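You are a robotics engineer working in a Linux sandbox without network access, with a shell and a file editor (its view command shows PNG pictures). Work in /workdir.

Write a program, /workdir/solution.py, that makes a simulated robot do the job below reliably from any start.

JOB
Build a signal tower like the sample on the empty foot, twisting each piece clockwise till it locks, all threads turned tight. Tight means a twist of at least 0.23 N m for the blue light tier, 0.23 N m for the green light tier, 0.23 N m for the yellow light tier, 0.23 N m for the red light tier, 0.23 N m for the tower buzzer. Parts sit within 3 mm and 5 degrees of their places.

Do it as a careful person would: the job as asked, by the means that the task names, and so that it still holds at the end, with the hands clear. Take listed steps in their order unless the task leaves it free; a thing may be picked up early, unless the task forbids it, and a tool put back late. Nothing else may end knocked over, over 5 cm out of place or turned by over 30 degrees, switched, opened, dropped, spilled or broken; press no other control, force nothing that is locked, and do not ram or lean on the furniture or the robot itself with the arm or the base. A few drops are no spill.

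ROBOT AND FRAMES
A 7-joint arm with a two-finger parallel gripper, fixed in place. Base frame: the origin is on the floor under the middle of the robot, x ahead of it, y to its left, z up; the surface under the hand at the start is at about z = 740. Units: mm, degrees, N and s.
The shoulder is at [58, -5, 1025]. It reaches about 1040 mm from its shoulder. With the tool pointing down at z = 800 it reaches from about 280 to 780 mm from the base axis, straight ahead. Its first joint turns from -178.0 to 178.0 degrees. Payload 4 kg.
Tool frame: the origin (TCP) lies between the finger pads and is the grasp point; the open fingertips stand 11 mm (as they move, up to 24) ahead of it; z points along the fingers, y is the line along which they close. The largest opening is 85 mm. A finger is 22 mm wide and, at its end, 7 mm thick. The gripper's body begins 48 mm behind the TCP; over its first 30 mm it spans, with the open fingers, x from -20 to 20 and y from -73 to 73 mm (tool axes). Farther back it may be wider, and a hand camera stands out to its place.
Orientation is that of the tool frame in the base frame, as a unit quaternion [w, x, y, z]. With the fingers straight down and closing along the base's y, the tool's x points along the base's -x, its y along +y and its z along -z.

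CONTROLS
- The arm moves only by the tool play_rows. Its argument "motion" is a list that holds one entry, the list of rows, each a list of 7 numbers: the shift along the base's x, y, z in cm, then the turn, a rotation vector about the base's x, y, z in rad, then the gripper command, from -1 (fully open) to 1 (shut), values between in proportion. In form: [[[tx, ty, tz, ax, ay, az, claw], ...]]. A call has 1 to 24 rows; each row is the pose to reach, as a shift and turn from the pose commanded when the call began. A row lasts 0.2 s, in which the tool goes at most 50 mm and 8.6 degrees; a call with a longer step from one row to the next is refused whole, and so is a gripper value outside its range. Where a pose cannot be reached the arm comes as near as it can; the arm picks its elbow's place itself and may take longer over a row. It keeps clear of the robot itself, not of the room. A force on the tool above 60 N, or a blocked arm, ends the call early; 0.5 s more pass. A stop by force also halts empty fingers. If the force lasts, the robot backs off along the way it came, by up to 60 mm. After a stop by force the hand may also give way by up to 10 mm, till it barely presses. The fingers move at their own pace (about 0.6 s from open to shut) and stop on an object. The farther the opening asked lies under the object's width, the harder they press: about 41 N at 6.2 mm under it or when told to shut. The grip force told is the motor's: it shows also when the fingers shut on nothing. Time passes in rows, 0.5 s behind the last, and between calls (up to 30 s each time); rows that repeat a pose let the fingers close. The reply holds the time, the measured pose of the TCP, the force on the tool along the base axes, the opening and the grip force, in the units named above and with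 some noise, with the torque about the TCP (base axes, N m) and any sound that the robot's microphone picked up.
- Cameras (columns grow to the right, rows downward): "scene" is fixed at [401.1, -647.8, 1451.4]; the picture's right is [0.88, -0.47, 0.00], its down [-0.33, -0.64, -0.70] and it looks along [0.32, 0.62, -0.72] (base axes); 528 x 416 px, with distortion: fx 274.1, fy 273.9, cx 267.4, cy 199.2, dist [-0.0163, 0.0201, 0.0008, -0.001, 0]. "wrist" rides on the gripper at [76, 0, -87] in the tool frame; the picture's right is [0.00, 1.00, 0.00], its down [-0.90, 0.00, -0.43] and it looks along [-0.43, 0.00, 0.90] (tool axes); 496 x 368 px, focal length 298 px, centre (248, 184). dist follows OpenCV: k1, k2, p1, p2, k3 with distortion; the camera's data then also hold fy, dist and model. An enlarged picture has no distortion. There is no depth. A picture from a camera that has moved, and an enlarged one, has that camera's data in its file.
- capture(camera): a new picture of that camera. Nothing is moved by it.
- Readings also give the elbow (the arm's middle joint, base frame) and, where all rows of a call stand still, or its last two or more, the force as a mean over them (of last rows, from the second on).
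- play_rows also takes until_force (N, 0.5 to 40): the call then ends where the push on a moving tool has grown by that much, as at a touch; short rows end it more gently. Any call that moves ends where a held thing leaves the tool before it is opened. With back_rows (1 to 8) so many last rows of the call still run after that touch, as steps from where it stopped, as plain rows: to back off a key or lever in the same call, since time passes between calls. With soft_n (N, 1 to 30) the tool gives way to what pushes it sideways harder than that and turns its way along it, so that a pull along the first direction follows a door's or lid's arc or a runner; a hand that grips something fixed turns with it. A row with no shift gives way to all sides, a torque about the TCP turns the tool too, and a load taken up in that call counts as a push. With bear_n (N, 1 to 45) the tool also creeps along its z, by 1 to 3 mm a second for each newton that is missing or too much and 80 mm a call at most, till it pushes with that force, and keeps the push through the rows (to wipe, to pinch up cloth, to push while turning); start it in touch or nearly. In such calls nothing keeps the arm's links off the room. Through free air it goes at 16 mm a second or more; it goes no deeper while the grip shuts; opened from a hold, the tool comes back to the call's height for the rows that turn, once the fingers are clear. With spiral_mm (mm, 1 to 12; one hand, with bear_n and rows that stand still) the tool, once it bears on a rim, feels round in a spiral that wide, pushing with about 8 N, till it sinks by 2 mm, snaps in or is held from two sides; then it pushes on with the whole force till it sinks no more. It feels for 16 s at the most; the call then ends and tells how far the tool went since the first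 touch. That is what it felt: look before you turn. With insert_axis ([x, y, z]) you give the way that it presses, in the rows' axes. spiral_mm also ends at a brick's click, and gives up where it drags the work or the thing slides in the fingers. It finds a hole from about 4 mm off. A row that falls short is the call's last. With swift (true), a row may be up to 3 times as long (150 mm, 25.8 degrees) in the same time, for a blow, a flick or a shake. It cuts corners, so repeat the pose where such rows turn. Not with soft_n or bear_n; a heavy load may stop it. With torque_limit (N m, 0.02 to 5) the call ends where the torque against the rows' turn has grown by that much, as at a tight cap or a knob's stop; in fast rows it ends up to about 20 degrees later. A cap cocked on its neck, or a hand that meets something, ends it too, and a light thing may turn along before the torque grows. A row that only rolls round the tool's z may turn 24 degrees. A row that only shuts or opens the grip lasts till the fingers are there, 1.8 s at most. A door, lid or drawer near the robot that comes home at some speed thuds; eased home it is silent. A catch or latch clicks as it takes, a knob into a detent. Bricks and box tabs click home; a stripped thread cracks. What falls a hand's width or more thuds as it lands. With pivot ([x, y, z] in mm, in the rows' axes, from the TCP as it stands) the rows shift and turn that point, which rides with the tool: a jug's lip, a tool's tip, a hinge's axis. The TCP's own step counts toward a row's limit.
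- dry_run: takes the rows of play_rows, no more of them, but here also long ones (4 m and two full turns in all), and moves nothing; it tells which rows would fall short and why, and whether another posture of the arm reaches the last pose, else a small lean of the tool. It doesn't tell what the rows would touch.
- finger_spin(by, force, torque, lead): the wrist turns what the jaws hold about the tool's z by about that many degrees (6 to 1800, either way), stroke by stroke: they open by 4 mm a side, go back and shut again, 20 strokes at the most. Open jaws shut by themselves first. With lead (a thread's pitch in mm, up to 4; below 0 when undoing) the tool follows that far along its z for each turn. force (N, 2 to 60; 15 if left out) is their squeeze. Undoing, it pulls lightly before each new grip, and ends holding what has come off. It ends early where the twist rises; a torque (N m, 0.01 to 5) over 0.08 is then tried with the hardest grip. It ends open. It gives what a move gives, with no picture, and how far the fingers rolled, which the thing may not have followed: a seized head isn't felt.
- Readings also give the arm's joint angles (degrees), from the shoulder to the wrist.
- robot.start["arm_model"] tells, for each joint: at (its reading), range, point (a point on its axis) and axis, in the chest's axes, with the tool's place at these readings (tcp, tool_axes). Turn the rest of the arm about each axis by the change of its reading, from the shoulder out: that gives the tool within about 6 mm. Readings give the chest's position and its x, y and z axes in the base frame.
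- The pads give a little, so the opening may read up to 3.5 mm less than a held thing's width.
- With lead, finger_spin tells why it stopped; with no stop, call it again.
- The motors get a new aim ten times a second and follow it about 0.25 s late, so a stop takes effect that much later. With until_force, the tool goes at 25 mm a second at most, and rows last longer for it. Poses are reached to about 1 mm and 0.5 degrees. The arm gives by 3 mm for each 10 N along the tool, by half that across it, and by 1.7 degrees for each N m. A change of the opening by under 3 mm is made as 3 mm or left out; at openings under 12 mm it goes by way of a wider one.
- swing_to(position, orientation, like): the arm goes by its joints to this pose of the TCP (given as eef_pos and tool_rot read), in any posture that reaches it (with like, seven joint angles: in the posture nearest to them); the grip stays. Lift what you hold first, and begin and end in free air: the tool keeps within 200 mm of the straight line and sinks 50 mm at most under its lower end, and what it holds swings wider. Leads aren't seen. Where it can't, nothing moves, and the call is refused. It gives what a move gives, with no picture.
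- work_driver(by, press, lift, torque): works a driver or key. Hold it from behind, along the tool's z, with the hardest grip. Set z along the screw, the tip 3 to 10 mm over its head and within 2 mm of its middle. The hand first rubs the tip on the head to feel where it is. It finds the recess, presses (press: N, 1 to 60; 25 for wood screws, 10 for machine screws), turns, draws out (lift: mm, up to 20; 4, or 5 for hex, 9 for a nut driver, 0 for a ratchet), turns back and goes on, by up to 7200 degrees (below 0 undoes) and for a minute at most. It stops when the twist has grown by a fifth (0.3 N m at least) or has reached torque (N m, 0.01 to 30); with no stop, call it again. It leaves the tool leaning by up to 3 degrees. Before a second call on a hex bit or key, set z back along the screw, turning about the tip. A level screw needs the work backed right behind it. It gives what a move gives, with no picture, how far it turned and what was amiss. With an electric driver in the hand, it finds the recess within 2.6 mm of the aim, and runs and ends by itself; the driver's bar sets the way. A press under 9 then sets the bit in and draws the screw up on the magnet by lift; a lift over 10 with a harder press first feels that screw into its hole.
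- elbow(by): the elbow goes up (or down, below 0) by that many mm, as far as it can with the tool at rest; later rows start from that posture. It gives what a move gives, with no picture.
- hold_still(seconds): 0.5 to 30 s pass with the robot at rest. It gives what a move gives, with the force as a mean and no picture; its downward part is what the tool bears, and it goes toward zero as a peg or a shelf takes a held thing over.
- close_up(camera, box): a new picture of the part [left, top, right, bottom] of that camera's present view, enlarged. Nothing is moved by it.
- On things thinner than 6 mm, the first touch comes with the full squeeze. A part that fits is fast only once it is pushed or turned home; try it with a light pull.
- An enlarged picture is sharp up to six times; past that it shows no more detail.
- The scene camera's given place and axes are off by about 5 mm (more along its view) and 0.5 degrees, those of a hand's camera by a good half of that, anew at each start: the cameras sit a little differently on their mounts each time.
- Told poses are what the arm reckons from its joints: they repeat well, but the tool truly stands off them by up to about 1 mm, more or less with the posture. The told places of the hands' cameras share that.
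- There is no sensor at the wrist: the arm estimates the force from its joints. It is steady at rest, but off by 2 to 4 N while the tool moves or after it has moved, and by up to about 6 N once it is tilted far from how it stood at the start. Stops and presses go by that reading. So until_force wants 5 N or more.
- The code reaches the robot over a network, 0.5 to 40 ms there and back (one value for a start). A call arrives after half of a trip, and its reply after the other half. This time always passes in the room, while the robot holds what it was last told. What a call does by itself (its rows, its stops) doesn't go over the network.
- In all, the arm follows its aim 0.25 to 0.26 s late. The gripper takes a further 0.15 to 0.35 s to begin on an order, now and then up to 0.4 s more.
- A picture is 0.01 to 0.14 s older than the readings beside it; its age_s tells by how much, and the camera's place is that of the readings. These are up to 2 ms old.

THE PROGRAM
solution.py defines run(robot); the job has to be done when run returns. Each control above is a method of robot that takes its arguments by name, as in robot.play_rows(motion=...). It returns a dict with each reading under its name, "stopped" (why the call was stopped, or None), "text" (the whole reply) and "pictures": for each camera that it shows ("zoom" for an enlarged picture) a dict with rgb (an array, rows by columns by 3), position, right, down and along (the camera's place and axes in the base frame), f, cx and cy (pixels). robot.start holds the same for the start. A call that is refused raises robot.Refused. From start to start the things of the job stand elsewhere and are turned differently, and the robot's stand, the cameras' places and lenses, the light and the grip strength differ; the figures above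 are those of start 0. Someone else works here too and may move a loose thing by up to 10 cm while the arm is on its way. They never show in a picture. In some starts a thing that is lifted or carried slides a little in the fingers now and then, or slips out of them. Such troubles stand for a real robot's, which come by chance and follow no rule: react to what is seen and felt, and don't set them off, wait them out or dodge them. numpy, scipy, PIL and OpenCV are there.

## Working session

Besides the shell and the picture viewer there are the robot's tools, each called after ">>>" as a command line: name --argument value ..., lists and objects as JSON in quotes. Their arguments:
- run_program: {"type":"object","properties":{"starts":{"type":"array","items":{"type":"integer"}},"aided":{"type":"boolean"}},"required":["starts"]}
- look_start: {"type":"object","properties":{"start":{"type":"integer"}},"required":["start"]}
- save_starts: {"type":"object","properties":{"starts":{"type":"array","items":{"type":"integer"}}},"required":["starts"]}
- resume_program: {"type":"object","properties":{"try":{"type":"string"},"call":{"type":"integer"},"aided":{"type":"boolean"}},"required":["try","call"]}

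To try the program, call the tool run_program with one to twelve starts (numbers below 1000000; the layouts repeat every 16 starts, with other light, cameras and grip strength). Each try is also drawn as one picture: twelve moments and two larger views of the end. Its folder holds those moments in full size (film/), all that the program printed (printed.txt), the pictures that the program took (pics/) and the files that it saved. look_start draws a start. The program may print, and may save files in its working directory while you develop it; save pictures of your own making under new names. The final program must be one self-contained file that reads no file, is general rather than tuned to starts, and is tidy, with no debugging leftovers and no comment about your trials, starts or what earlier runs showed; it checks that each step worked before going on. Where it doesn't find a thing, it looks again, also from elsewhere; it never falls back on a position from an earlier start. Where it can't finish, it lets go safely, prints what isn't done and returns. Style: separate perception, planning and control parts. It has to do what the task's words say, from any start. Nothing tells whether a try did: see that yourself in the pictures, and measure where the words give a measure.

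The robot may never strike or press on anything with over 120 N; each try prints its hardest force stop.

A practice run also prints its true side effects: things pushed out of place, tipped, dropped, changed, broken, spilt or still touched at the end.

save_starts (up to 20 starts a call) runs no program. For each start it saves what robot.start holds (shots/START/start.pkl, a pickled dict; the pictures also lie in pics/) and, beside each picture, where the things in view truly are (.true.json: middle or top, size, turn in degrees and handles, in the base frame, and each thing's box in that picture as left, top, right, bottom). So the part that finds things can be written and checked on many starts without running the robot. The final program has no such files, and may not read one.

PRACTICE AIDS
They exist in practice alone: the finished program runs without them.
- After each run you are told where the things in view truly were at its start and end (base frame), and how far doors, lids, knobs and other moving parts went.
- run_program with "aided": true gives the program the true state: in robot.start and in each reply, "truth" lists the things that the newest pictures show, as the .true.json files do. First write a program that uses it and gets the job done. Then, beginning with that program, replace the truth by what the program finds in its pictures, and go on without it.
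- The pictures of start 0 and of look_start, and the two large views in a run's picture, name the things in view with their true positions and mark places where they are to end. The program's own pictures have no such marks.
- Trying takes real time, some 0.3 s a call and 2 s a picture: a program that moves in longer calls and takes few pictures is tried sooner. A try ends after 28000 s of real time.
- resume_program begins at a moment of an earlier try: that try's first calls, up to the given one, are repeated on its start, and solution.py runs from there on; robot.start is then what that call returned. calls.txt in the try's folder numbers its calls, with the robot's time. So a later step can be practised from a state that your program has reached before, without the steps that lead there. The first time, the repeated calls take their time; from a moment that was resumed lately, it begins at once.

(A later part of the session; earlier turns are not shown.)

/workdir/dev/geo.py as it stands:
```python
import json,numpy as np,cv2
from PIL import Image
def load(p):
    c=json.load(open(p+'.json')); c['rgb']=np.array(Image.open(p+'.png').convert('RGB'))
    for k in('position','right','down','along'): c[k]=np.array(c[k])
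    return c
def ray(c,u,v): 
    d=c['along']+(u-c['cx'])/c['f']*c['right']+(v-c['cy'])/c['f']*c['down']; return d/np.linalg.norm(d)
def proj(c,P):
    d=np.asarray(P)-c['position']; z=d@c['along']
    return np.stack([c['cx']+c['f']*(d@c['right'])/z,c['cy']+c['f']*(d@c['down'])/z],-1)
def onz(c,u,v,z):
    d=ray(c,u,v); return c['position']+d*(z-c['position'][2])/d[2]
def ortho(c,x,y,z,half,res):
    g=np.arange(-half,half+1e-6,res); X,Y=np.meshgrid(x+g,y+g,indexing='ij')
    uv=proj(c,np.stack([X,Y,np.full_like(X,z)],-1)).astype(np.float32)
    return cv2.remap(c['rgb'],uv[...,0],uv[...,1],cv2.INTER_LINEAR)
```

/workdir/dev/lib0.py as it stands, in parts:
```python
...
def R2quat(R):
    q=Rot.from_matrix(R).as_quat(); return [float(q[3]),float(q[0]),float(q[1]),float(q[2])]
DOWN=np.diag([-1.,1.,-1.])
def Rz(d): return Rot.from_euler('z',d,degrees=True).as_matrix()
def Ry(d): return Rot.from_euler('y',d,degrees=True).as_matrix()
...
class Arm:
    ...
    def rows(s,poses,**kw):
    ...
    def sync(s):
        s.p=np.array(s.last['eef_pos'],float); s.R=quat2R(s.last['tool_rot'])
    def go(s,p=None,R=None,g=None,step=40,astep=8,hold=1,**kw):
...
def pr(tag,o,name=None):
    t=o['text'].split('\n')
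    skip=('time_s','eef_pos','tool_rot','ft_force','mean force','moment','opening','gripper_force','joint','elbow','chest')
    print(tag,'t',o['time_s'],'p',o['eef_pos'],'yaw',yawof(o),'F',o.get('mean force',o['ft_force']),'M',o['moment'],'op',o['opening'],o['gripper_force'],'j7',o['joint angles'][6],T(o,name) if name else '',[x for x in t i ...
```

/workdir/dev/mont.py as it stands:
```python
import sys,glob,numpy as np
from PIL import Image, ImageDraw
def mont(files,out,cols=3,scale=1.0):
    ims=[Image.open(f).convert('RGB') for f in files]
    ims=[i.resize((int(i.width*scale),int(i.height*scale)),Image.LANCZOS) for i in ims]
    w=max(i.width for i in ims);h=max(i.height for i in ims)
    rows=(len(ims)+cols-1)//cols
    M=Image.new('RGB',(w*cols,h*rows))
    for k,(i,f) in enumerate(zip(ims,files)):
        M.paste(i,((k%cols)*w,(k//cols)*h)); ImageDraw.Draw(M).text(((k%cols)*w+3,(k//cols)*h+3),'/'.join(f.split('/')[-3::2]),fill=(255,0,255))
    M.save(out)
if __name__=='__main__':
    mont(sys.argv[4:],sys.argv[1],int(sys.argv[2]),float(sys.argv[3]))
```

>>> run_program --starts '[0,1,2,3,4,5,6,7]'

```text
start 0: the program ran to its end; ended at 17 s after 9 calls; force stops 0; side effects: none; picture: runs/008_start0/film.png
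truly, at the start (base frame, mm): blue light tier middle [566.0, -130.0, 762.0], turned 157.0 degrees; green light tier middle [608.0, 119.0, 762.0], turned 22.0 degrees; yellow light tier middle [666.0, -373.0, 762.0], turned 163.0 degrees; red light tier middle [716.0, 66.0, 762.0], turned 69.0 degrees; tower buzzer middle [784.0, -12.0, 754.0], turned -173.0 degrees
truly, at the end (base frame, mm): blue light tier middle [566.0, -130.0, 762.0], turned 157.0 degrees; green light tier middle [608.0, 119.0, 762.0], turned 22.0 degrees; yellow light tier middle [666.0, -373.0, 762.0], turned 163.0 degrees; red light tier middle [716.0, 66.0, 762.0], turned 69.0 degrees; tower buzzer middle [784.0, -12.0, 754.0], turned -173.0 degrees; white light tier middle [628.0, -280.0, 762.0], turned -90.0 degrees
-3.318268587527205
swing t 7.5 p [509.5, -25.9, 1079.8] yaw 177.0 F [2.5, -0.4, -2.0] M [0.27, 0.28, -0.06] op 85.3 0.2 j7 7.4  []
v t 8.8 p [509.0, -25.8, 1080.2] yaw 176.3 F [2.06, 0.45, -1.1] M [0.06, 0.12, -0.1] op 85.3 0.0 j7 5.9  []
[-27.2, -4.7, -21.6, 117.8, -6.1, 27.0, 5.9] [25.2, 11.9, 1444.1]
v t 10.9 p [468.2, 188.0, 1080.3] yaw -155.6 F [0.82, -0.99, -0.03] M [0.39, 0.04, 0.32] op 85.3 0.1 j7 9.4  []
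[-11.9, -5.1, -33.0, 117.9, -9.6, 26.7, 9.4] [18.0, 2.0, 1443.8]
v t 14.1 p [444.0, -234.0, 1080.0] yaw 148.5 F [2.36, 2.23, -1.82] M [-0.3, 0.02, -0.4] op 85.3 0.0 j7 1.9  []
[-36.5, -4.9, -4.3, 118.5, -1.9, 26.5, 1.9] [28.0, 17.0, 1444.1]
v t 17.0 p [500.9, -167.8, 1064.3] yaw 157.0 F [0.9, 1.3, -0.7] M [0.02, -0.11, 0.04] op 85.3 0.1 j7 -0.5  ['out of reach, approached as far as the arm can: row 5 (row 5: joint 4 at its end (1 is at the shoulder); short by 22.0 mm and 8.0 degrees)']
[-21.0, 1.8, -0.1, 144.9, -0.3, -34.3, -0.5] [71.1, -10.2, 1445.1]
dict_keys(['stopped', 'text', 'taken', 'pictures'])

start 1: the program ran to its end; ended at 17 s after 9 calls; force stops 0; side effects: none; picture: runs/008_start1/film.png
truly, at the start (base frame, mm): blue light tier middle [64.0, -631.0, 762.0], turned 92.0 degrees; green light tier middle [167.0, -494.0, 762.0], turned 114.0 degrees; yellow light tier middle [322.0, -640.0, 762.0], turned -140.0 degrees; red light tier middle [221.0, -746.0, 762.0], turned 145.0 degrees; tower buzzer middle [503.0, -532.0, 754.0], turned -157.0 degrees
truly, at the end (base frame, mm): blue light tier middle [64.0, -631.0, 762.0], turned 92.0 degrees; green light tier middle [167.0, -494.0, 762.0], turned 114.0 degrees; yellow light tier middle [322.0, -640.0, 762.0], turned -140.0 degrees; red light tier middle [221.0, -746.0, 762.0], turned 145.0 degrees; tower buzzer middle [503.0, -532.0, 754.0], turned -157.0 degrees; white light tier middle [-30.0, -578.0, 762.0], turned 180.0 degrees
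-47.03669527577722
swing t 8.4 p [366.7, -328.6, 1079.6] yaw 132.8 F [0.9, 0.3, 0.2] M [-0.16, 0.18, 0.02] op 85.3 0.0 j7 3.3  []
v t 9.5 p [366.9, -329.6, 1080.5] yaw 132.8 F [-0.1, 0.25, 0.55] M [-0.15, 0.16, 0.09] op 85.3 0.0 j7 3.3  []
[-59.7, -4.7, -11.4, 118.3, -3.4, 26.4, 3.3] [37.0, 27.9, 1443.9]
v t 11.6 p [485.6, -146.9, 1080.5] yaw 161.1 F [-0.45, 0.67, -0.41] M [-0.22, -0.31, 0.19] op 85.3 0.1 j7 9.7  []
[-49.0, -4.9, -26.6, 118.2, -9.4, 26.4, 9.7] [29.9, 25.0, 1444.0]
v t 14.7 p [175.6, -436.0, 1080.4] yaw 105.1 F [-0.37, -0.39, 0.75] M [0.02, 0.2, -0.01] op 85.3 0.0 j7 1.2  []
[-73.5, -5.0, 2.0, 119.0, -0.7, 25.8, 1.2] [44.0, 34.1, 1444.1]
v t 17.3 p [263.1, -426.8, 1065.0] yaw 114.6 F [-0.3, -1.4, 1.3] M [-0.17, 0.21, 0.25] op 85.3 0.0 j7 -1.0  ['out of reach, approached as far as the arm can: row 5 (row 5: joint 4 at its end (1 is at the shoulder); short by 22.0 mm and 8.0 degrees)']
[-66.0, 2.1, -0.9, 145.0, 1.0, -34.9, -1.0] [61.1, -15.9, 1445.1]
dict_keys(['stopped', 'text', 'taken', 'pictures'])

start 2: the program ran to its end; ended at 16 s after 9 calls; force stops 0; side effects: none; picture: runs/008_start2/film.png
truly, at the start (base frame, mm): blue light tier middle [437.0, 5.0, 762.0], turned -180.0 degrees; green light tier middle [745.0, -15.0, 762.0], turned -12.0 degrees; yellow light tier middle [616.0, -87.0, 762.0], turned -119.0 degrees; red light tier middle [540.0, 112.0, 762.0], turned 63.0 degrees; tower buzzer middle [632.0, 344.0, 754.0], turned -122.0 degrees
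truly, at the end (base frame, mm): blue light tier middle [437.0, 5.0, 762.0], turned -180.0 degrees; green light tier middle [745.0, -15.0, 762.0], turned -12.0 degrees; yellow light tier middle [616.0, -87.0, 762.0], turned -119.0 degrees; red light tier middle [540.0, 112.0, 762.0], turned 63.0 degrees; tower buzzer middle [632.0, 344.0, 754.0], turned -122.0 degrees; white light tier middle [628.0, -180.0, 762.0], turned -90.0 degrees
2.1172038581066266
swing t 6.8 p [510.1, 17.0, 1080.3] yaw -177.9 F [-0.2, 2.8, 2.2] M [-0.19, 0.09, -0.18] op 85.2 0.1 j7 4.5  []
v t 7.9 p [509.3, 16.7, 1080.4] yaw -177.9 F [0.83, 2.14, 1.86] M [-0.07, 0.21, -0.12] op 85.2 0.0 j7 4.7  []
[-16.9, -4.8, -17.2, 118.3, -4.7, 26.5, 4.7] [23.1, 4.8, 1444.1]
v t 10.0 p [448.6, 225.6, 1079.5] yaw -150.1 F [-1.63, 2.74, 1.48] M [-0.14, -0.16, -0.37] op 85.2 0.1 j7 11.5  []
[-6.3, -5.0, -32.3, 118.0, -11.4, 26.8, 11.5] [19.0, -2.0, 1443.8]
v t 13.1 p [464.3, -197.4, 1079.9] yaw 154.0 F [0.51, 1.45, 1.76] M [0.06, 0.21, -0.1] op 85.2 0.0 j7 0.6  []
[-24.5, -5.1, 1.8, 119.1, -0.3, 25.8, 0.6] [23.9, 10.9, 1444.2]
v t 15.8 p [515.1, -125.9, 1063.9] yaw 163.1 F [-0.7, 3.7, 4.4] M [0.21, 0.38, -0.49] op 85.2 0.0 j7 -1.5  ['out of reach, approached as far as the arm can: row 5 (row 5: joint 4 at its end (1 is at the shoulder); short by 23.0 mm and 8.0 degrees)']
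[-24.9, 2.4, -8.5, 144.9, 2.0, -35.1, -1.5] [72.9, -12.1, 1445.0]
dict_keys(['stopped', 'text', 'taken', 'pictures'])

start 3: the program ran to its end; ended at 17 s after 9 calls; force stops 0; side effects: none; picture: runs/008_start3/film.png
truly, at the start (base frame, mm): blue light tier middle [690.0, -56.0, 762.0], turned 83.0 degrees; green light tier middle [511.0, -31.0, 762.0], turned 146.0 degrees; yellow light tier middle [584.0, 210.0, 762.0], turned -165.0 degrees; red light tier middle [773.0, -88.0, 762.0], turned 73.0 degrees; tower buzzer middle [776.0, 77.0, 754.0], turned 50.0 degrees
truly, at the end (base frame, mm): blue light tier middle [690.0, -56.0, 762.0], turned 83.0 degrees; green light tier middle [511.0, -31.0, 762.0], turned 146.0 degrees; yellow light tier middle [584.0, 210.0, 762.0], turned -165.0 degrees; red light tier middle [773.0, -88.0, 762.0], turned 73.0 degrees; tower buzzer middle [776.0, 77.0, 754.0], turned 50.0 degrees; white light tier middle [628.0, -180.0, 762.0], turned -90.0 degrees
-3.7555134749103565
swing t 8.0 p [509.1, -30.0, 1079.9] yaw 176.6 F [-1.0, -0.5, 0.9] M [0.32, -0.18, -0.06] op 85.1 0.0 j7 8.1  []
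v t 9.1 p [508.7, -28.3, 1080.5] yaw 176.2 F [-1.22, -1.0, 1.03] M [0.43, -0.19, -0.01] op 85.1 0.0 j7 5.5  []
[-28.6, -4.9, -22.8, 118.3, -5.7, 26.1, 5.5] [23.0, 13.0, 1443.8]
v t 11.2 p [469.6, 185.2, 1080.2] yaw -156.3 F [-0.65, -0.68, 0.94] M [0.38, -0.18, 0.06] op 85.1 0.1 j7 8.4  []
[-13.3, -5.3, -34.2, 118.2, -9.0, 26.0, 8.4] [17.0, 2.9, 1443.1]
v t 14.4 p [442.6, -236.9, 1079.7] yaw 147.8 F [1.73, -0.04, 1.09] M [0.33, 0.11, -0.17] op 85.1 0.1 j7 1.0  []
[-37.9, -5.0, -5.5, 118.9, -1.3, 25.8, 1.0] [26.9, 17.8, 1444.1]
v t 17.0 p [499.4, -170.9, 1064.7] yaw 155.8 F [0.4, -0.9, 4.0] M [0.59, 0.2, -0.03] op 85.1 0.0 j7 -0.1  ['out of reach, approached as far as the arm can: row 5 (row 5: joint 4 at its end (1 is at the shoulder); short by 23.0 mm and 8.0 degrees)']
[-29.3, 2.1, -8.3, 144.8, -1.0, -34.6, -0.1] [70.0, -12.1, 1445.1]
dict_keys(['stopped', 'text', 'taken', 'pictures'])

start 4: the program ran to its end; ended at 16 s after 9 calls; force stops 0; side effects: none; picture: runs/008_start4/film.png
truly, at the start (base frame, mm): blue light tier middle [785.0, 34.0, 762.0], turned 157.0 degrees; green light tier middle [694.0, -182.0, 762.0], turned -52.0 degrees; yellow light tier middle [611.0, -128.0, 762.0], turned -81.0 degrees; red light tier middle [877.0, 160.0, 762.0], turned 47.0 degrees; tower buzzer middle [654.0, 285.0, 754.0], turned 40.0 degrees
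truly, at the end (base frame, mm): blue light tier middle [785.0, 34.0, 762.0], turned 157.0 degrees; green light tier middle [694.0, -182.0, 762.0], turned -52.0 degrees; yellow light tier middle [611.0, -128.0, 762.0], turned -81.0 degrees; red light tier middle [877.0, 160.0, 762.0], turned 47.0 degrees; white light tier middle [628.0, -280.0, 762.0], turned -90.0 degrees
9.434006501989934
swing t 7.7 p [504.2, 73.6, 1079.9] yaw -170.7 F [0.2, -0.3, -0.1] M [0.07, 0.0, -0.21] op 85.2 0.0 j7 6.4  []
v t 8.8 p [504.1, 73.8, 1079.7] yaw -170.8 F [0.18, -0.3, -0.05] M [0.07, 0.0, -0.21] op 85.2 0.1 j7 6.4  []
[-15.1, -4.7, -22.1, 118.0, -6.4, 26.6, 6.4] [23.3, 4.1, 1443.9]
v t 10.9 p [416.7, 274.0, 1080.7] yaw -142.4 F [0.42, 1.52, -0.29] M [-0.11, -0.23, -0.22] op 85.2 0.1 j7 11.1  []
[0.0, -5.2, -33.6, 118.0, -10.9, 26.6, 11.1] [18.0, -6.1, 1444.0]
v t 14.0 p [486.5, -143.6, 1080.1] yaw 161.7 F [-0.23, -0.96, -0.63] M [0.01, -0.09, -0.23] op 85.2 0.1 j7 3.2  []
[-25.5, -4.9, -5.8, 118.7, -2.8, 26.2, 3.2] [24.8, 11.0, 1443.8]
v t 16.3 p [525.7, -69.1, 1064.8] yaw 169.9 F [-0.8, -2.4, 0.3] M [0.21, -0.45, 0.09] op 85.2 0.1 j7 -2.7  ['out of reach, approached as far as the arm can: row 4 (row 4: joint 4 at its end (1 is at the shoulder); short by 4.0 mm and 1.0 degrees)']
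[21.6, 0.4, 31.5, 145.4, 2.9, -32.8, -2.7] [68.2, -3.0, 1446.2]
dict_keys(['stopped', 'text', 'taken', 'pictures'])

start 5: the program ran to its end; ended at 16 s after 9 calls; force stops 0; side effects: none; picture: runs/008_start5/film.png
truly, at the start (base frame, mm): blue light tier middle [684.0, -74.0, 762.0], turned -153.0 degrees; green light tier middle [772.0, 100.0, 762.0], turned 2.0 degrees; yellow light tier middle [487.0, 11.0, 762.0], turned -96.0 degrees; red light tier middle [597.0, 208.0, 762.0], turned -41.0 degrees; tower buzzer middle [570.0, 331.0, 754.0], turned 15.0 degrees
truly, at the end (base frame, mm): blue light tier middle [684.0, -74.0, 762.0], turned -153.0 degrees; green light tier middle [772.0, 100.0, 762.0], turned 2.0 degrees; yellow light tier middle [487.0, 11.0, 762.0], turned -96.0 degrees; red light tier middle [597.0, 208.0, 762.0], turned -41.0 degrees; tower buzzer middle [570.0, 331.0, 754.0], turned 15.0 degrees; white light tier middle [628.0, -180.0, 762.0], turned -90.0 degrees
13.021510363061122
swing t 7.2 p [498.2, 101.5, 1079.9] yaw -167.1 F [-1.1, -2.9, -0.7] M [0.27, -0.17, 0.24] op 85.1 0.1 j7 4.9  []
v t 8.3 p [498.4, 101.4, 1079.9] yaw -166.8 F [-0.26, -3.45, -0.78] M [0.28, -0.08, 0.26] op 85.1 0.1 j7 7.3  []
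[-7.1, -4.7, -17.7, 118.2, -6.9, 26.6, 7.3] [23.0, -1.1, 1444.0]
v t 10.4 p [399.1, 295.1, 1079.7] yaw -138.9 F [-1.23, -2.42, -1.61] M [0.62, -0.42, 0.25] op 85.1 0.1 j7 9.3  []
[7.0, -4.9, -30.6, 117.7, -9.1, 27.1, 9.3] [21.8, -11.0, 1443.9]
v t 13.6 p [495.3, -116.8, 1080.3] yaw 165.2 F [0.1, -3.58, -1.07] M [0.33, -0.04, 0.28] op 85.1 0.0 j7 2.9  []
[-21.2, -4.7, -5.1, 118.3, -2.5, 26.6, 2.9] [24.8, 8.1, 1444.0]
v t 16.4 p [530.2, -38.2, 1064.3] yaw 173.7 F [-1.9, -3.4, 0.1] M [0.29, -0.24, 0.57] op 85.1 0.2 j7 -3.6  ['out of reach, approached as far as the arm can: row 5 (row 5: joint 4 at its end (1 is at the shoulder); short by 24.0 mm and 8.0 degrees)']
[34.5, 0.3, 41.1, 145.3, 4.2, -32.4, -3.6] [69.1, -2.1, 1446.1]
dict_keys(['stopped', 'text', 'taken', 'pictures'])

start 6: the program ran to its end; ended at 18 s after 9 calls; force stops 0; side effects: none; picture: runs/008_start6/film.png
truly, at the start (base frame, mm): blue light tier middle [839.0, -224.0, 762.0], turned -69.0 degrees; green light tier middle [684.0, 146.0, 762.0], turned -15.0 degrees; yellow light tier middle [719.0, -143.0, 762.0], turned 124.0 degrees; red light tier middle [607.0, 183.0, 762.0], turned 11.0 degrees; tower buzzer middle [489.0, 244.0, 754.0], turned -25.0 degrees; white light tier middle [678.0, -230.0, 762.0], turned -90.0 degrees
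truly, at the end (base frame, mm): blue light tier middle [839.0, -224.0, 762.0], turned -69.0 degrees; green light tier middle [684.0, 146.0, 762.0], turned -15.0 degrees; yellow light tier middle [719.0, -143.0, 762.0], turned 124.0 degrees; red light tier middle [607.0, 183.0, 762.0], turned 11.0 degrees; tower buzzer middle [489.0, 244.0, 754.0], turned -25.0 degrees; white light tier middle [678.0, -230.0, 762.0], turned -90.0 degrees
1.9593477775159138
swing t 9.1 p [509.8, 15.8, 1080.0] yaw -178.3 F [-0.2, -0.3, -0.5] M [0.02, -0.25, 0.07] op 85.3 0.1 j7 4.4  []
v t 10.2 p [509.9, 15.1, 1080.1] yaw -177.8 F [-0.37, -0.07, -0.39] M [0.01, -0.19, 0.02] op 85.3 0.0 j7 6.2  []
[-14.9, -4.7, -14.8, 118.3, -5.8, 26.4, 6.2] [24.0, 4.0, 1444.0]
v t 12.4 p [449.9, 224.4, 1080.0] yaw -149.3 F [-0.16, -0.96, 0.0] M [0.02, -0.14, 0.06] op 85.3 0.2 j7 10.5  []
[-6.3, -5.0, -32.5, 117.8, -9.9, 26.8, 10.5] [20.0, -2.0, 1444.1]
v t 15.5 p [463.5, -198.3, 1079.7] yaw 154.5 F [1.49, -2.82, -0.44] M [0.17, 0.07, 0.11] op 85.3 0.0 j7 3.5  []
[-33.4, -4.8, -6.1, 118.7, -2.8, 26.2, 3.5] [26.9, 14.9, 1443.9]
v t 17.7 p [511.9, -130.0, 1064.2] yaw 162.8 F [1.9, -0.8, 0.2] M [0.26, 0.0, 0.05] op 85.3 0.0 j7 -2.5  ['out of reach, approached as far as the arm can: row 4 (row 4: joint 4 at its end (1 is at the shoulder); short by 4.0 mm and 1.0 degrees)']
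[17.7, 0.1, 35.3, 145.3, 3.1, -32.0, -2.5] [66.1, -5.2, 1445.9]
dict_keys(['stopped', 'text', 'taken', 'pictures'])

start 7: the program ran to its end; ended at 14 s after 9 calls; force stops 0; side effects: none; picture: runs/008_start7/film.png
truly, at the start (base frame, mm): blue light tier middle [77.0, -479.0, 762.0], turned -64.0 degrees; green light tier middle [322.0, -682.0, 762.0], turned 34.0 degrees; yellow light tier middle [8.0, -583.0, 762.0], turned -1.0 degrees; red light tier middle [128.0, -753.0, 762.0], turned 149.0 degrees; tower buzzer middle [442.0, -592.0, 754.0], turned 96.0 degrees; white light tier middle [-130.0, -578.0, 762.0], turned 180.0 degrees
truly, at the end (base frame, mm): blue light tier middle [77.0, -479.0, 762.0], turned -64.0 degrees; green light tier middle [322.0, -682.0, 762.0], turned 34.0 degrees; yellow light tier middle [8.0, -583.0, 762.0], turned -1.0 degrees; red light tier middle [128.0, -753.0, 762.0], turned 149.0 degrees; tower buzzer middle [442.0, -592.0, 754.0], turned 96.0 degrees; white light tier middle [-130.0, -578.0, 762.0], turned 180.0 degrees
-79.91852686330694
swing t 4.5 p [138.7, -443.2, 1080.1] yaw 100.2 F [0.6, 0.6, 2.0] M [0.09, -0.04, 0.08] op 85.1 0.1 j7 4.1  []
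v t 5.6 p [138.5, -443.3, 1080.1] yaw 100.0 F [0.66, 0.6, 1.95] M [0.09, -0.04, 0.07] op 85.1 0.0 j7 4.1  []
[-93.6, -4.7, -12.1, 118.4, -3.9, 26.3, 4.1] [57.0, 36.1, 1444.1]
v t 7.8 p [337.6, -353.7, 1079.7] yaw 127.9 F [-0.82, 0.76, 2.95] M [0.14, 0.11, 0.1] op 85.1 0.2 j7 7.4  []
[-76.5, -4.7, -21.9, 118.1, -7.4, 26.7, 7.4] [45.9, 35.2, 1444.0]
v t 10.9 p [-78.7, -428.5, 1080.2] yaw 72.1 F [-0.34, 0.8, -0.05] M [-0.16, -0.14, 0.04] op 85.1 0.0 j7 -0.7  []
[-101.6, -5.1, 6.2, 118.8, 1.0, 26.4, -0.7] [62.0, 37.1, 1444.0]
v t 13.6 p [0.4, -468.8, 1063.6] yaw 80.8 F [-1.4, 1.7, 0.9] M [-0.15, -0.22, 0.26] op 85.1 0.0 j7 1.2  ['out of reach, approached as far as the arm can: row 5 (row 5: joint 4 at its end (1 is at the shoulder); short by 21.0 mm and 7.0 degrees)']
[-122.4, 3.7, -25.2, 145.0, -0.6, -36.8, 1.2] [42.0, -18.1, 1445.2]
dict_keys(['stopped', 'text', 'taken', 'pictures'])
```

```bash
cd /workdir; python3 dev/mont.py pics/m.png 4 0.8 $(for s in 0 1 4 6; do ls runs/008_start$s/pics/*wrist.png | tail -n +2; done)
```

```text
(no output)
```

View /workdir/pics/m.png

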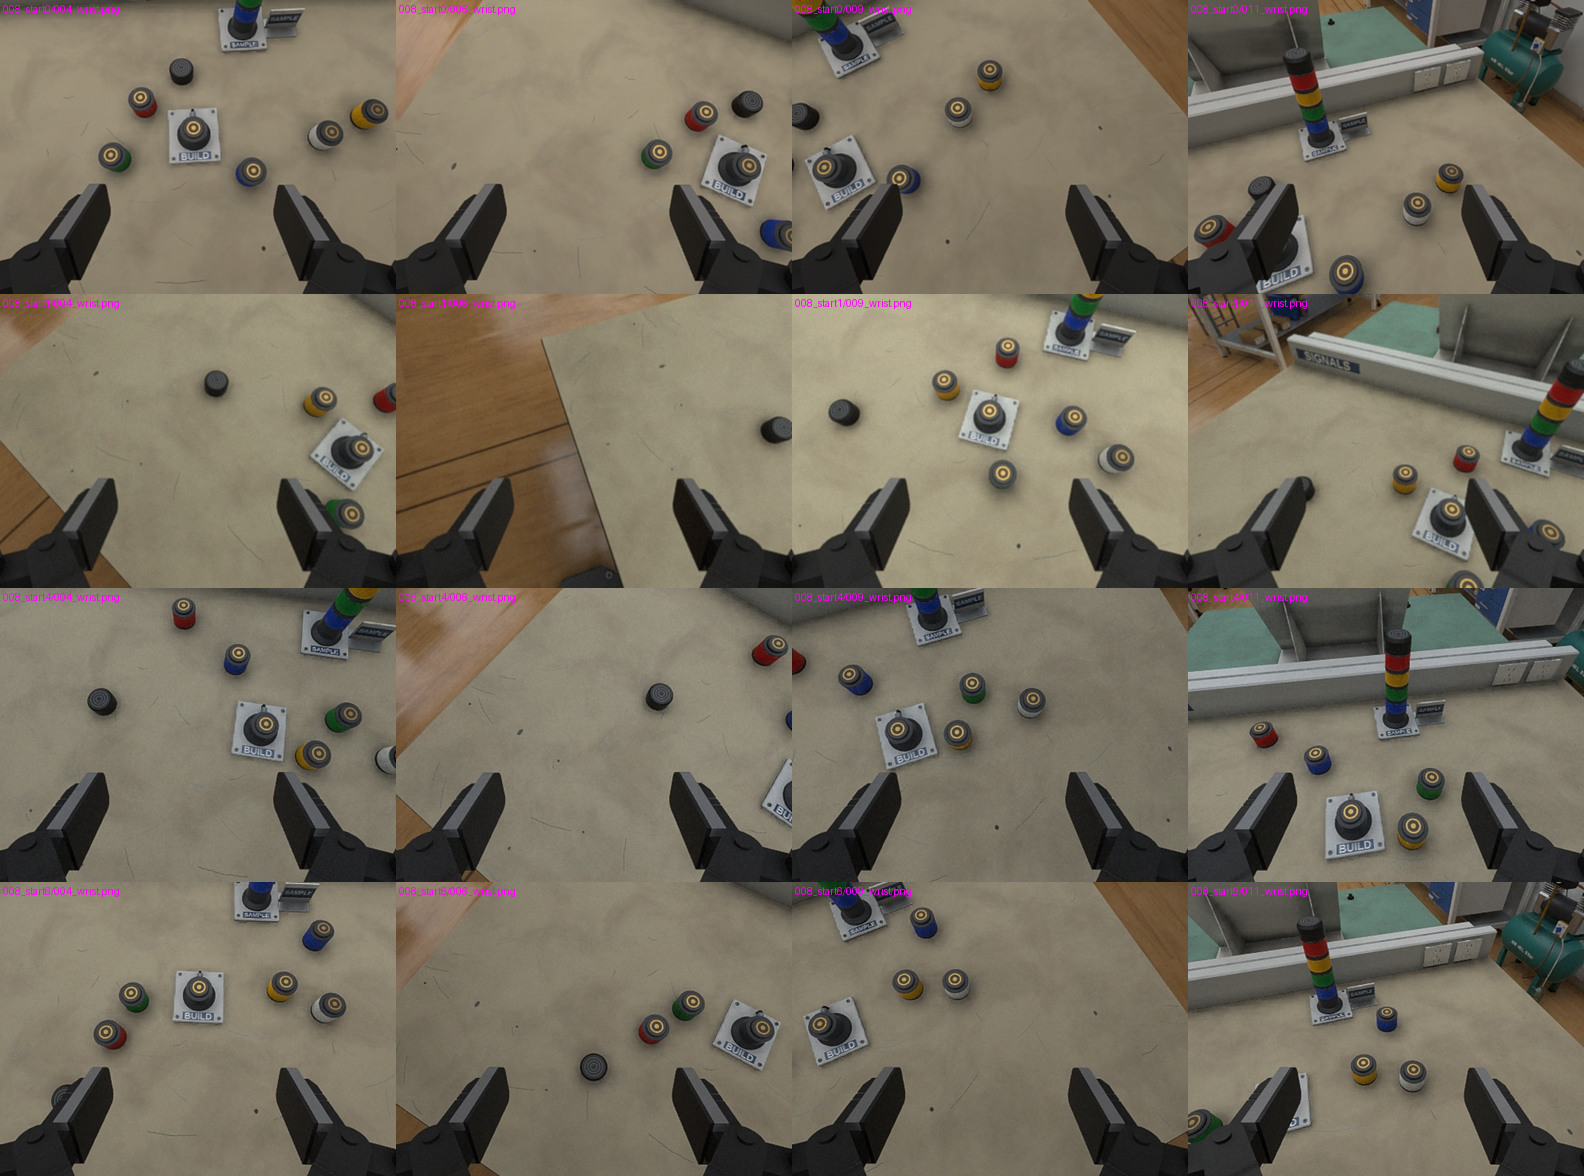

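```bash
cd /workdir; cat >> dev/lib0.py <<'EOF'
def Rout(az,tilt,roll=0): return Rz(az)@Ry(-tilt)@DOWN@Rz(180+roll)
def polar(az,rho,z): return np.array([60+rho*np.cos(np.radians(az)),rho*np.sin(np.radians(az)),z])
def proj(c,P):
    d=np.asarray(P)-c['position']; z=d@c['along']
    return np.stack([c['cx']+c['f']*(d@c['right'])/z,c['cy']+c['f']*(d@c['down'])/z],-1)
import builtins
_log=open('log.txt','w')
def print(*a): builtins.print(*a,file=_log,flush=True)
EOF
cat > dev/e6.py <<'EOF'
def run(robot):
    a=Arm(robot)
    s=robot.start['pictures']['scene']
    p=np.array([620,0,1050.])
    v=p+[-50,-50,80]-s['position']; v/=np.linalg.norm(v)
    z=np.array([0,0,-1.]); z-=v*(z@v); z/=np.linalg.norm(z)
    R=np.stack([np.cross(v,z),v,z],1)
    if R[0,0]<0: R=R@Rz(180)
    a.last=robot.swing_to(position=p.tolist(),orientation=R2quat(R),like=[0,15,0,95,0,30,0]); a.sync()
    L=[]
    for roll,g in [(0,-1),(90,-1),(90,-0.65),(90,-0.18)]:
        o=a.go(p,R@Rz(roll),g=g,hold=4); pr('v',o)
        u=proj(s,p-100*z); h=50
        pic=robot.close_up(camera='scene',box=[float(u[0]-h*1.27),float(u[1]-h-15),float(u[0]+h*1.27),float(u[1]+h+15)])['pictures']['zoom']
        L.append((a.p,a.R,o['opening'],pic))
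    pickle.dump(L,open('hand.pkl','wb'))
EOF
cat dev/lib0.py dev/e6.py > solution.py
```

```text
(no output)
```

>>> run_program --starts '[0]' --aided true

```text
start 0: the program ran to its end; ended at 18 s after 9 calls; force stops 0; side effects: none; picture: runs/009_start0/film.png
truly, at the start (base frame, mm): blue light tier middle [566.0, -130.0, 762.0], turned 157.0 degrees; green light tier middle [608.0, 119.0, 762.0], turned 22.0 degrees; yellow light tier middle [666.0, -373.0, 762.0], turned 163.0 degrees; red light tier middle [716.0, 66.0, 762.0], turned 69.0 degrees; tower buzzer middle [784.0, -12.0, 754.0], turned -173.0 degrees
truly, at the end (base frame, mm): blue light tier middle [566.0, -130.0, 762.0], turned 157.0 degrees; green light tier middle [608.0, 119.0, 762.0], turned 22.0 degrees; yellow light tier middle [666.0, -373.0, 762.0], turned 163.0 degrees; red light tier middle [716.0, 66.0, 762.0], turned 69.0 degrees; tower buzzer middle [784.0, -12.0, 754.0], turned -173.0 degrees; white light tier middle [628.0, -280.0, 762.0], turned -90.0 degrees
```

```bash
cd /workdir; R=$(ls -d runs/* | tail -1); ls $R; cat $R/log.txt; cat > /tmp/a.py <<EOF
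import sys; sys.path.insert(0,'dev')
from geo import *
import pickle,glob
L=pickle.load(open(glob.glob('$R/**/hand.pkl',recursive=True)[0],'rb'))
out=[]
for k,(p,R,op,c) in enumerate(L):
    a=np.arange(-130,130,.65); z=np.arange(-330,40,.65)
    A,Z=np.meshgrid(a,z)
    ax=R[:,0] if k==0 else R[:,1]
    P=p+A[...,None]*ax+Z[...,None]*R[:,2]
    uv=proj(c,P).astype(np.float32)
    im=cv2.remap(c['rgb'],uv[...,0],uv[...,1],cv2.INTER_LINEAR)
    im=(255*(im/255.)**0.6).astype(np.uint8)
    for x in range(-120,121,20): 
        u=int((x+130)/.65); im[::3,u]=(0,255,0) if x else (255,0,0); cv2.putText(im,str(x),(u-10,10+10*(x//20%2)),0,.3,(255,0,255))
    for x in range(-320,41,20):
        u=min(int((x+330)/.65),im.shape[0]-1); im[u,::3]=(0,255,0) if x else (255,0,0); cv2.putText(im,str(x),(0,u),0,.3,(255,0,255))
    out.append(im)
Image.fromarray(np.hstack(out)).save('pics/m.png')
EOF
python3 /tmp/a.py
```

```text
calls.txt
film
film.png
hand.pkl
log.txt
pics
printed.txt
solution.py
v t 10.0 p [620.0, 0.2, 1049.8] yaw 164.0 F [0.74, 3.35, -0.44] M [-0.27, -0.01, 0.01] op 85.3 0.0 j7 -15.0  []
v t 13.8 p [620.3, -0.1, 1049.7] yaw 73.8 F [0.85, 1.6, -0.89] M [-0.3, 0.41, -0.08] op 85.3 0.1 j7 -97.7  []
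v t 16.0 p [620.3, -0.1, 1049.7] yaw 73.8 F [0.94, 1.67, -0.84] M [-0.28, 0.43, -0.09] op 69.9 0.0 j7 -97.7  []
v t 18.0 p [620.3, -0.1, 1049.7] yaw 73.8 F [0.93, 1.66, -0.84] M [-0.28, 0.41, -0.08] op 50.0 0.1 j7 -97.7  []
```

View /workdir/pics/m.png

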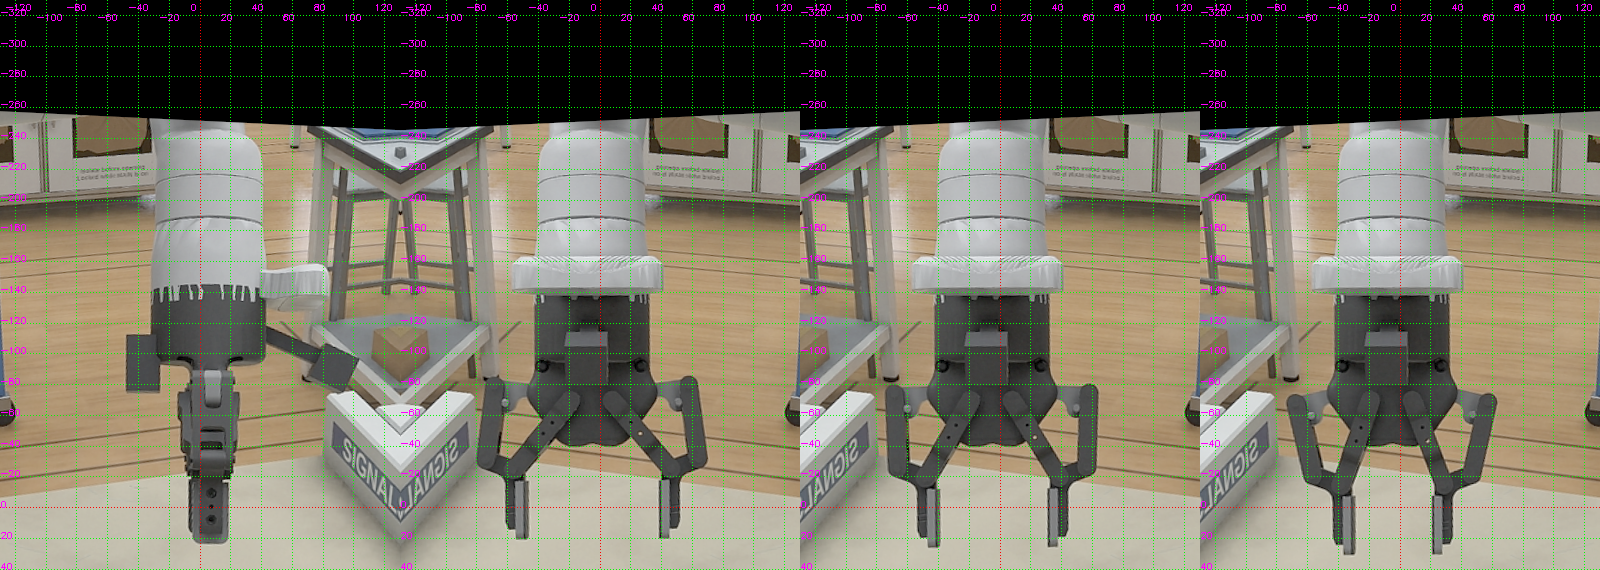

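```bash
cd /workdir; cat > dev/e7.py <<'EOF'
def run(robot):
    a=Arm(robot)
    F=np.array([648,-30.]); z=784; name='blue'; x,y=566,-130
    R=Rout(0,20,-45)
    a.last=robot.swing_to(position=[x,y,1000],orientation=R2quat(R),like=[0,15,0,95,0,30,0]); a.sync()
    def st(tag,o):
        o['truth']=robot.capture(camera='wrist')['truth']; pr(tag,o,name)
    G=np.array([x,y,769.])
    o=a.go(G-80*R[:,2],R); o=a.go(G,step=20,hold=2); st('down',o)
    o=a.go(g=1,hold=3); st('grip',o)
    o=a.go([x,y,z+70],step=20)
    o=a.go([*F,z+70],step=30); st('over',o)
    for dx,dy,tl in [(0,0,0),(1.5,0,0),(2.5,0,0),(0,3.5,0),(0,0,4),(0,0,8)]:
        Rt=Ry(tl); bot=np.array([F[0]+dx,F[1]+dy,z+12]); P=bot+Rt@[0,0,29]
        o=a.go(P,Rt@R,step=20,hold=2); st(f'above {dx} {dy} {tl}',o)
        o=a.go(P-[0,0,20],step=2,hold=0,until_force=8); st('  touch',o)
        if tl==8: break
        o=a.go(a.p+[0,0,10],step=3,until_force=10); st('  lift',o)
    R0=a.R; p=a.p.copy(); c=np.array([*F,p[2]])
    for k in range(1,12):
        o=a.rows([(c+Rz(-10*k+d)@(p-c)-[0,0,1+min(2,k*2/9)],Rz(-10*k+d)@R0,1) for d in (5,0,0,0)]); st('turn %d'%k,o)
    o=a.go(g=-1,hold=3); st('open',o)
    o=a.go(a.p-100*a.R[:,2]); st('up',o)
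EOF
cat dev/lib0.py dev/e7.py > solution.py
```

```text
(no output)
```

>>> run_program --starts '[0]' --aided true

```text
start 0: the program ran to its end; ended at 57 s after 69 calls; force stops 0; side effects: none; picture: runs/010_start0/film.png
truly, at the start (base frame, mm): blue light tier middle [566.0, -130.0, 762.0], turned 157.0 degrees; green light tier middle [608.0, 119.0, 762.0], turned 22.0 degrees; yellow light tier middle [666.0, -373.0, 762.0], turned 163.0 degrees; red light tier middle [716.0, 66.0, 762.0], turned 69.0 degrees; tower buzzer middle [784.0, -12.0, 754.0], turned -173.0 degrees
truly, at the end (base frame, mm): blue light tier middle [648.0, -30.0, 808.0], turned 50.0 degrees; green light tier middle [608.0, 119.0, 762.0], turned 22.0 degrees; yellow light tier middle [666.0, -373.0, 762.0], turned 163.0 degrees; red light tier middle [716.0, 66.0, 762.0], turned 69.0 degrees; tower buzzer middle [784.0, -12.0, 754.0], turned -173.0 degrees; white light tier middle [628.0, -280.0, 762.0], turned -90.0 degrees
```

```bash
cd /workdir; cat $(ls -d runs/* | tail -1)/log.txt | sed -e 's/ t [0-9.]* p/ p/; s/j7 [-0-9.]*//; s/\.0\b//g' | cut -c1-190
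```

```text
down p [565.3, -129.3, 769.2] yaw -133.6 F [2.72, 1.15, 1.26] M [-0.02, 0.22, 0] op 85.3 0.1  ([566, -130, 762], 157, 0, [740, 784]) []
grip p [565.9, -128.5, 773.3] yaw -133.4 F [1.04, 1.51, 4.21] M [0.34, 0.23, 0] op 54 40.3  ([568, -131, 764], 158, 4, [740, 788]) []
over p [647.7, -29.2, 854.3] yaw -133.4 F [1, 1.8, -1.1] M [-0.26, 0.06, -0.09] op 52.4 39.6  ([650, -32, 842], 158, 8, [816, 869]) []
above 0 0 0 p [647.8, -29.3, 826.8] yaw -133.4 F [2.31, -1.13, 3.71] M [0.31, 0.44, 0.05] op 52.4 40.7  ([650, -32, 815], 158, 8, [789, 841]) []
  touch p [647.5, -29.3, 826.8] yaw -133.5 F [2.8, -0.8, 1.5] M [0.16, 0.54, 0.05] op 52.4 40.4  ([650, -32, 815], 158, 8, [789, 841]) ["stopped in row 4: the force on the tool changed by as
  lift p [647.7, -29.8, 837.1] yaw -133.5 F [2.8, 1.3, -2] M [-0.14, 0.39, -0.23] op 52.4 40.7  ([650, -32, 825], 158, 8, [799, 851]) []
above 1.5 0 0 p [650, -30.9, 827.1] yaw -133 F [1.48, -0.13, 3.83] M [0.01, 0.53, -0.07] op 52.4 40.8  ([652, -33, 815], 159, 8, [789, 842]) []
  touch p [649.8, -30.9, 827.1] yaw -133 F [1.1, -0.4, 1.3] M [0.09, 0.37, -0.13] op 52.4 40.6  ([652, -33, 815], 159, 8, [789, 842]) ["stopped in row 4: the force on the tool changed by as 
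  lift p [649.9, -30.5, 836.9] yaw -133 F [1.1, -2, -2.4] M [0.33, 0.19, -0.25] op 52.4 40.6  ([652, -33, 825], 159, 8, [799, 852]) []
above 2.5 0 0 p [650.4, -29.7, 827] yaw -133.3 F [2.16, -0.87, 3.8] M [0.18, 0.54, -0.1] op 52.4 39.8  ([652, -32, 815], 158, 8, [789, 842]) []
  touch p [650.2, -29.5, 827.1] yaw -133.5 F [1.8, 0.7, 0.5] M [-0.05, 0.45, -0.32] op 52.4 40.6  ([652, -32, 815], 158, 8, [789, 842]) ["stopped in row 4: the force on the tool changed by a
  lift p [650.3, -29.3, 836.9] yaw -133.5 F [2.3, 2.1, -0.6] M [-0.28, 0.26, -0.18] op 52.4 40.3  ([652, -32, 825], 158, 8, [799, 851]) []
above 0 3.5 0 p [648.4, -26.6, 826.6] yaw -132.9 F [0.68, -0.64, 3.06] M [0.12, 0.2, 0.11] op 52.4 40.4  ([651, -29, 815], 159, 8, [788, 841]) []
  touch p [648.1, -26.2, 826.4] yaw -133 F [1.2, 1.1, 1] M [0.01, 0.29, -0.03] op 52.4 40.4  ([650, -29, 815], 159, 8, [788, 841]) ["stopped in row 4: the force on the tool changed by as muc
  lift p [648.5, -26.5, 836.8] yaw -133 F [1.2, 1.1, -2.1] M [-0.04, 0.18, -0.19] op 52.4 40.5  ([651, -29, 825], 159, 8, [798, 851]) []
above 0 0 4 p [650.3, -30.3, 826.1] yaw -134.2 F [3.25, 1.38, 0.08] M [-0.12, 0.56, -0.02] op 52.1 40.5  ([651, -33, 814], 159, 5, [789, 840]) []
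  touch p [650, -30.2, 826] yaw -134.1 F [2.7, 2.2, -1] M [-0.19, 0.51, 0] op 52.1 40  ([651, -33, 814], 159, 5, [789, 840]) ["stopped in row 4: the force on the tool changed by as much as w
  lift p [650.4, -30.5, 835.9] yaw -134.1 F [0.8, 0.5, -0.9] M [-0.03, 0.2, -0.27] op 52.1 39.7  ([652, -33, 824], 159, 6, [799, 849]) []
above 0 0 8 p [652.1, -30.2, 825.2] yaw -134.3 F [1.97, 1.7, -0.09] M [-0.17, 0.21, 0.03] op 52.1 38.7  ([653, -32, 814], 161, 3, [789, 838]) []
  touch p [652.1, -30.4, 825.2] yaw -134.3 F [1.4, 0.7, -0.2] M [-0.04, 0.2, -0.01] op 52.1 39.2  ([653, -32, 814], 161, 3, [789, 838]) ["stopped in row 4: the force on the tool changed by a
turn 1 p [652.3, -30.9, 825.4] yaw -144.3 F [1.24, 2.64, 3.65] M [-0.33, 0.36, -0.2] op 52.1 39.1  ([652, -33, 813], 151, 3, [790, 837]) []
turn 2 p [651.6, -31.5, 825.2] yaw -154.1 F [0.61, -0.26, 2.88] M [0.17, 0.34, 0] op 52.1 38.7  ([652, -34, 813], 141, 3, [790, 837]) []
turn 3 p [651.5, -32, 825.2] yaw -164.2 F [2.91, 0.62, 3.36] M [-0.06, 0.62, -0.11] op 52.1 39.4  ([651, -34, 813], 131, 3, [790, 837]) []
turn 4 p [650.7, -32.5, 825.1] yaw -174.2 F [2.87, 1.55, 4.03] M [-0.01, 0.66, -0.06] op 52.1 39.2  ([650, -35, 813], 122, 3, [789, 837]) []
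turn 5 p [650.4, -32.8, 825.1] yaw 176 F [3.06, 2.65, 4.42] M [-0.23, 0.65, -0.13] op 52.1 39.1  ([649, -35, 813], 112, 3, [789, 837]) []
turn 6 p [649.7, -33.2, 825.3] yaw 165.8 F [1.21, 1.71, 2.89] M [-0.21, 0.33, -0.08] op 52.1 38.5  ([649, -35, 813], 102, 3, [789, 837]) []
turn 7 p [649.3, -33.5, 825.1] yaw 155.9 F [2.21, 2.35, 2.54] M [-0.45, 0.37, -0.09] op 52.1 38.7  ([648, -35, 813], 92, 3, [789, 837]) []
turn 8 p [648.4, -33.1, 825.1] yaw 145.7 F [1.96, 2.32, 4.14] M [-0.38, 0.56, -0.15] op 52.1 38.4  ([647, -35, 813], 82, 3, [790, 837]) []
turn 9 p [648.3, -33.1, 825.2] yaw 136 F [1.1, 2.27, 3.97] M [-0.2, 0.03, -0.05] op 52.1 39.2  ([646, -34, 813], 72, 3, [790, 837]) []
turn 10 p [647.9, -33.5, 825] yaw 125.8 F [1.04, 2.23, 1.12] M [-0.34, 0.05, -0.03] op 52.1 38.7  ([646, -34, 813], 62, 3, [790, 837]) []
turn 11 p [646.6, -32.9, 825] yaw 115.7 F [2.15, 2.69, 2.84] M [-0.39, 0.22, -0.14] op 52.1 39.2  ([645, -33, 813], 52, 3, [790, 837]) []
open p [646.5, -32.9, 825] yaw 115.7 F [2.51, 1.71, -0.84] M [-0.4, 0.3, -0.14] op 85.3 0  ([648, -30, 808], 50, 0, [786, 830]) []
up p [653.3, -14.2, 920.4] yaw 115.7 F [1.2, 0.4, -3.2] M [-0.35, 0.18, -0.06] op 85.3 0.1  ([648, -30, 808], 50, 0, [786, 830]) []
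```

```bash
cd /workdir; sed -i 's/R=Rout(0,20,-45)/R=Rout(45,20)/' dev/e7.py; cat dev/lib0.py dev/e7.py > solution.py
```

```text
(no output)
```

>>> run_program --starts '[0]' --aided true

```text
start 0: the program ran to its end; ended at 60 s after 69 calls; force stops 0; side effects: none; picture: runs/011_start0/film.png
truly, at the start (base frame, mm): blue light tier middle [566.0, -130.0, 762.0], turned 157.0 degrees; green light tier middle [608.0, 119.0, 762.0], turned 22.0 degrees; yellow light tier middle [666.0, -373.0, 762.0], turned 163.0 degrees; red light tier middle [716.0, 66.0, 762.0], turned 69.0 degrees; tower buzzer middle [784.0, -12.0, 754.0], turned -173.0 degrees
truly, at the end (base frame, mm): blue light tier middle [690.0, 149.0, 765.0], turned -26.0 degrees; green light tier middle [604.0, 125.0, 762.0], turned 26.0 degrees; yellow light tier middle [666.0, -373.0, 762.0], turned 163.0 degrees; red light tier middle [716.0, 66.0, 762.0], turned 69.0 degrees; tower buzzer middle [784.0, -12.0, 754.0], turned -173.0 degrees; white light tier middle [628.0, -280.0, 762.0], turned -90.0 degrees
```

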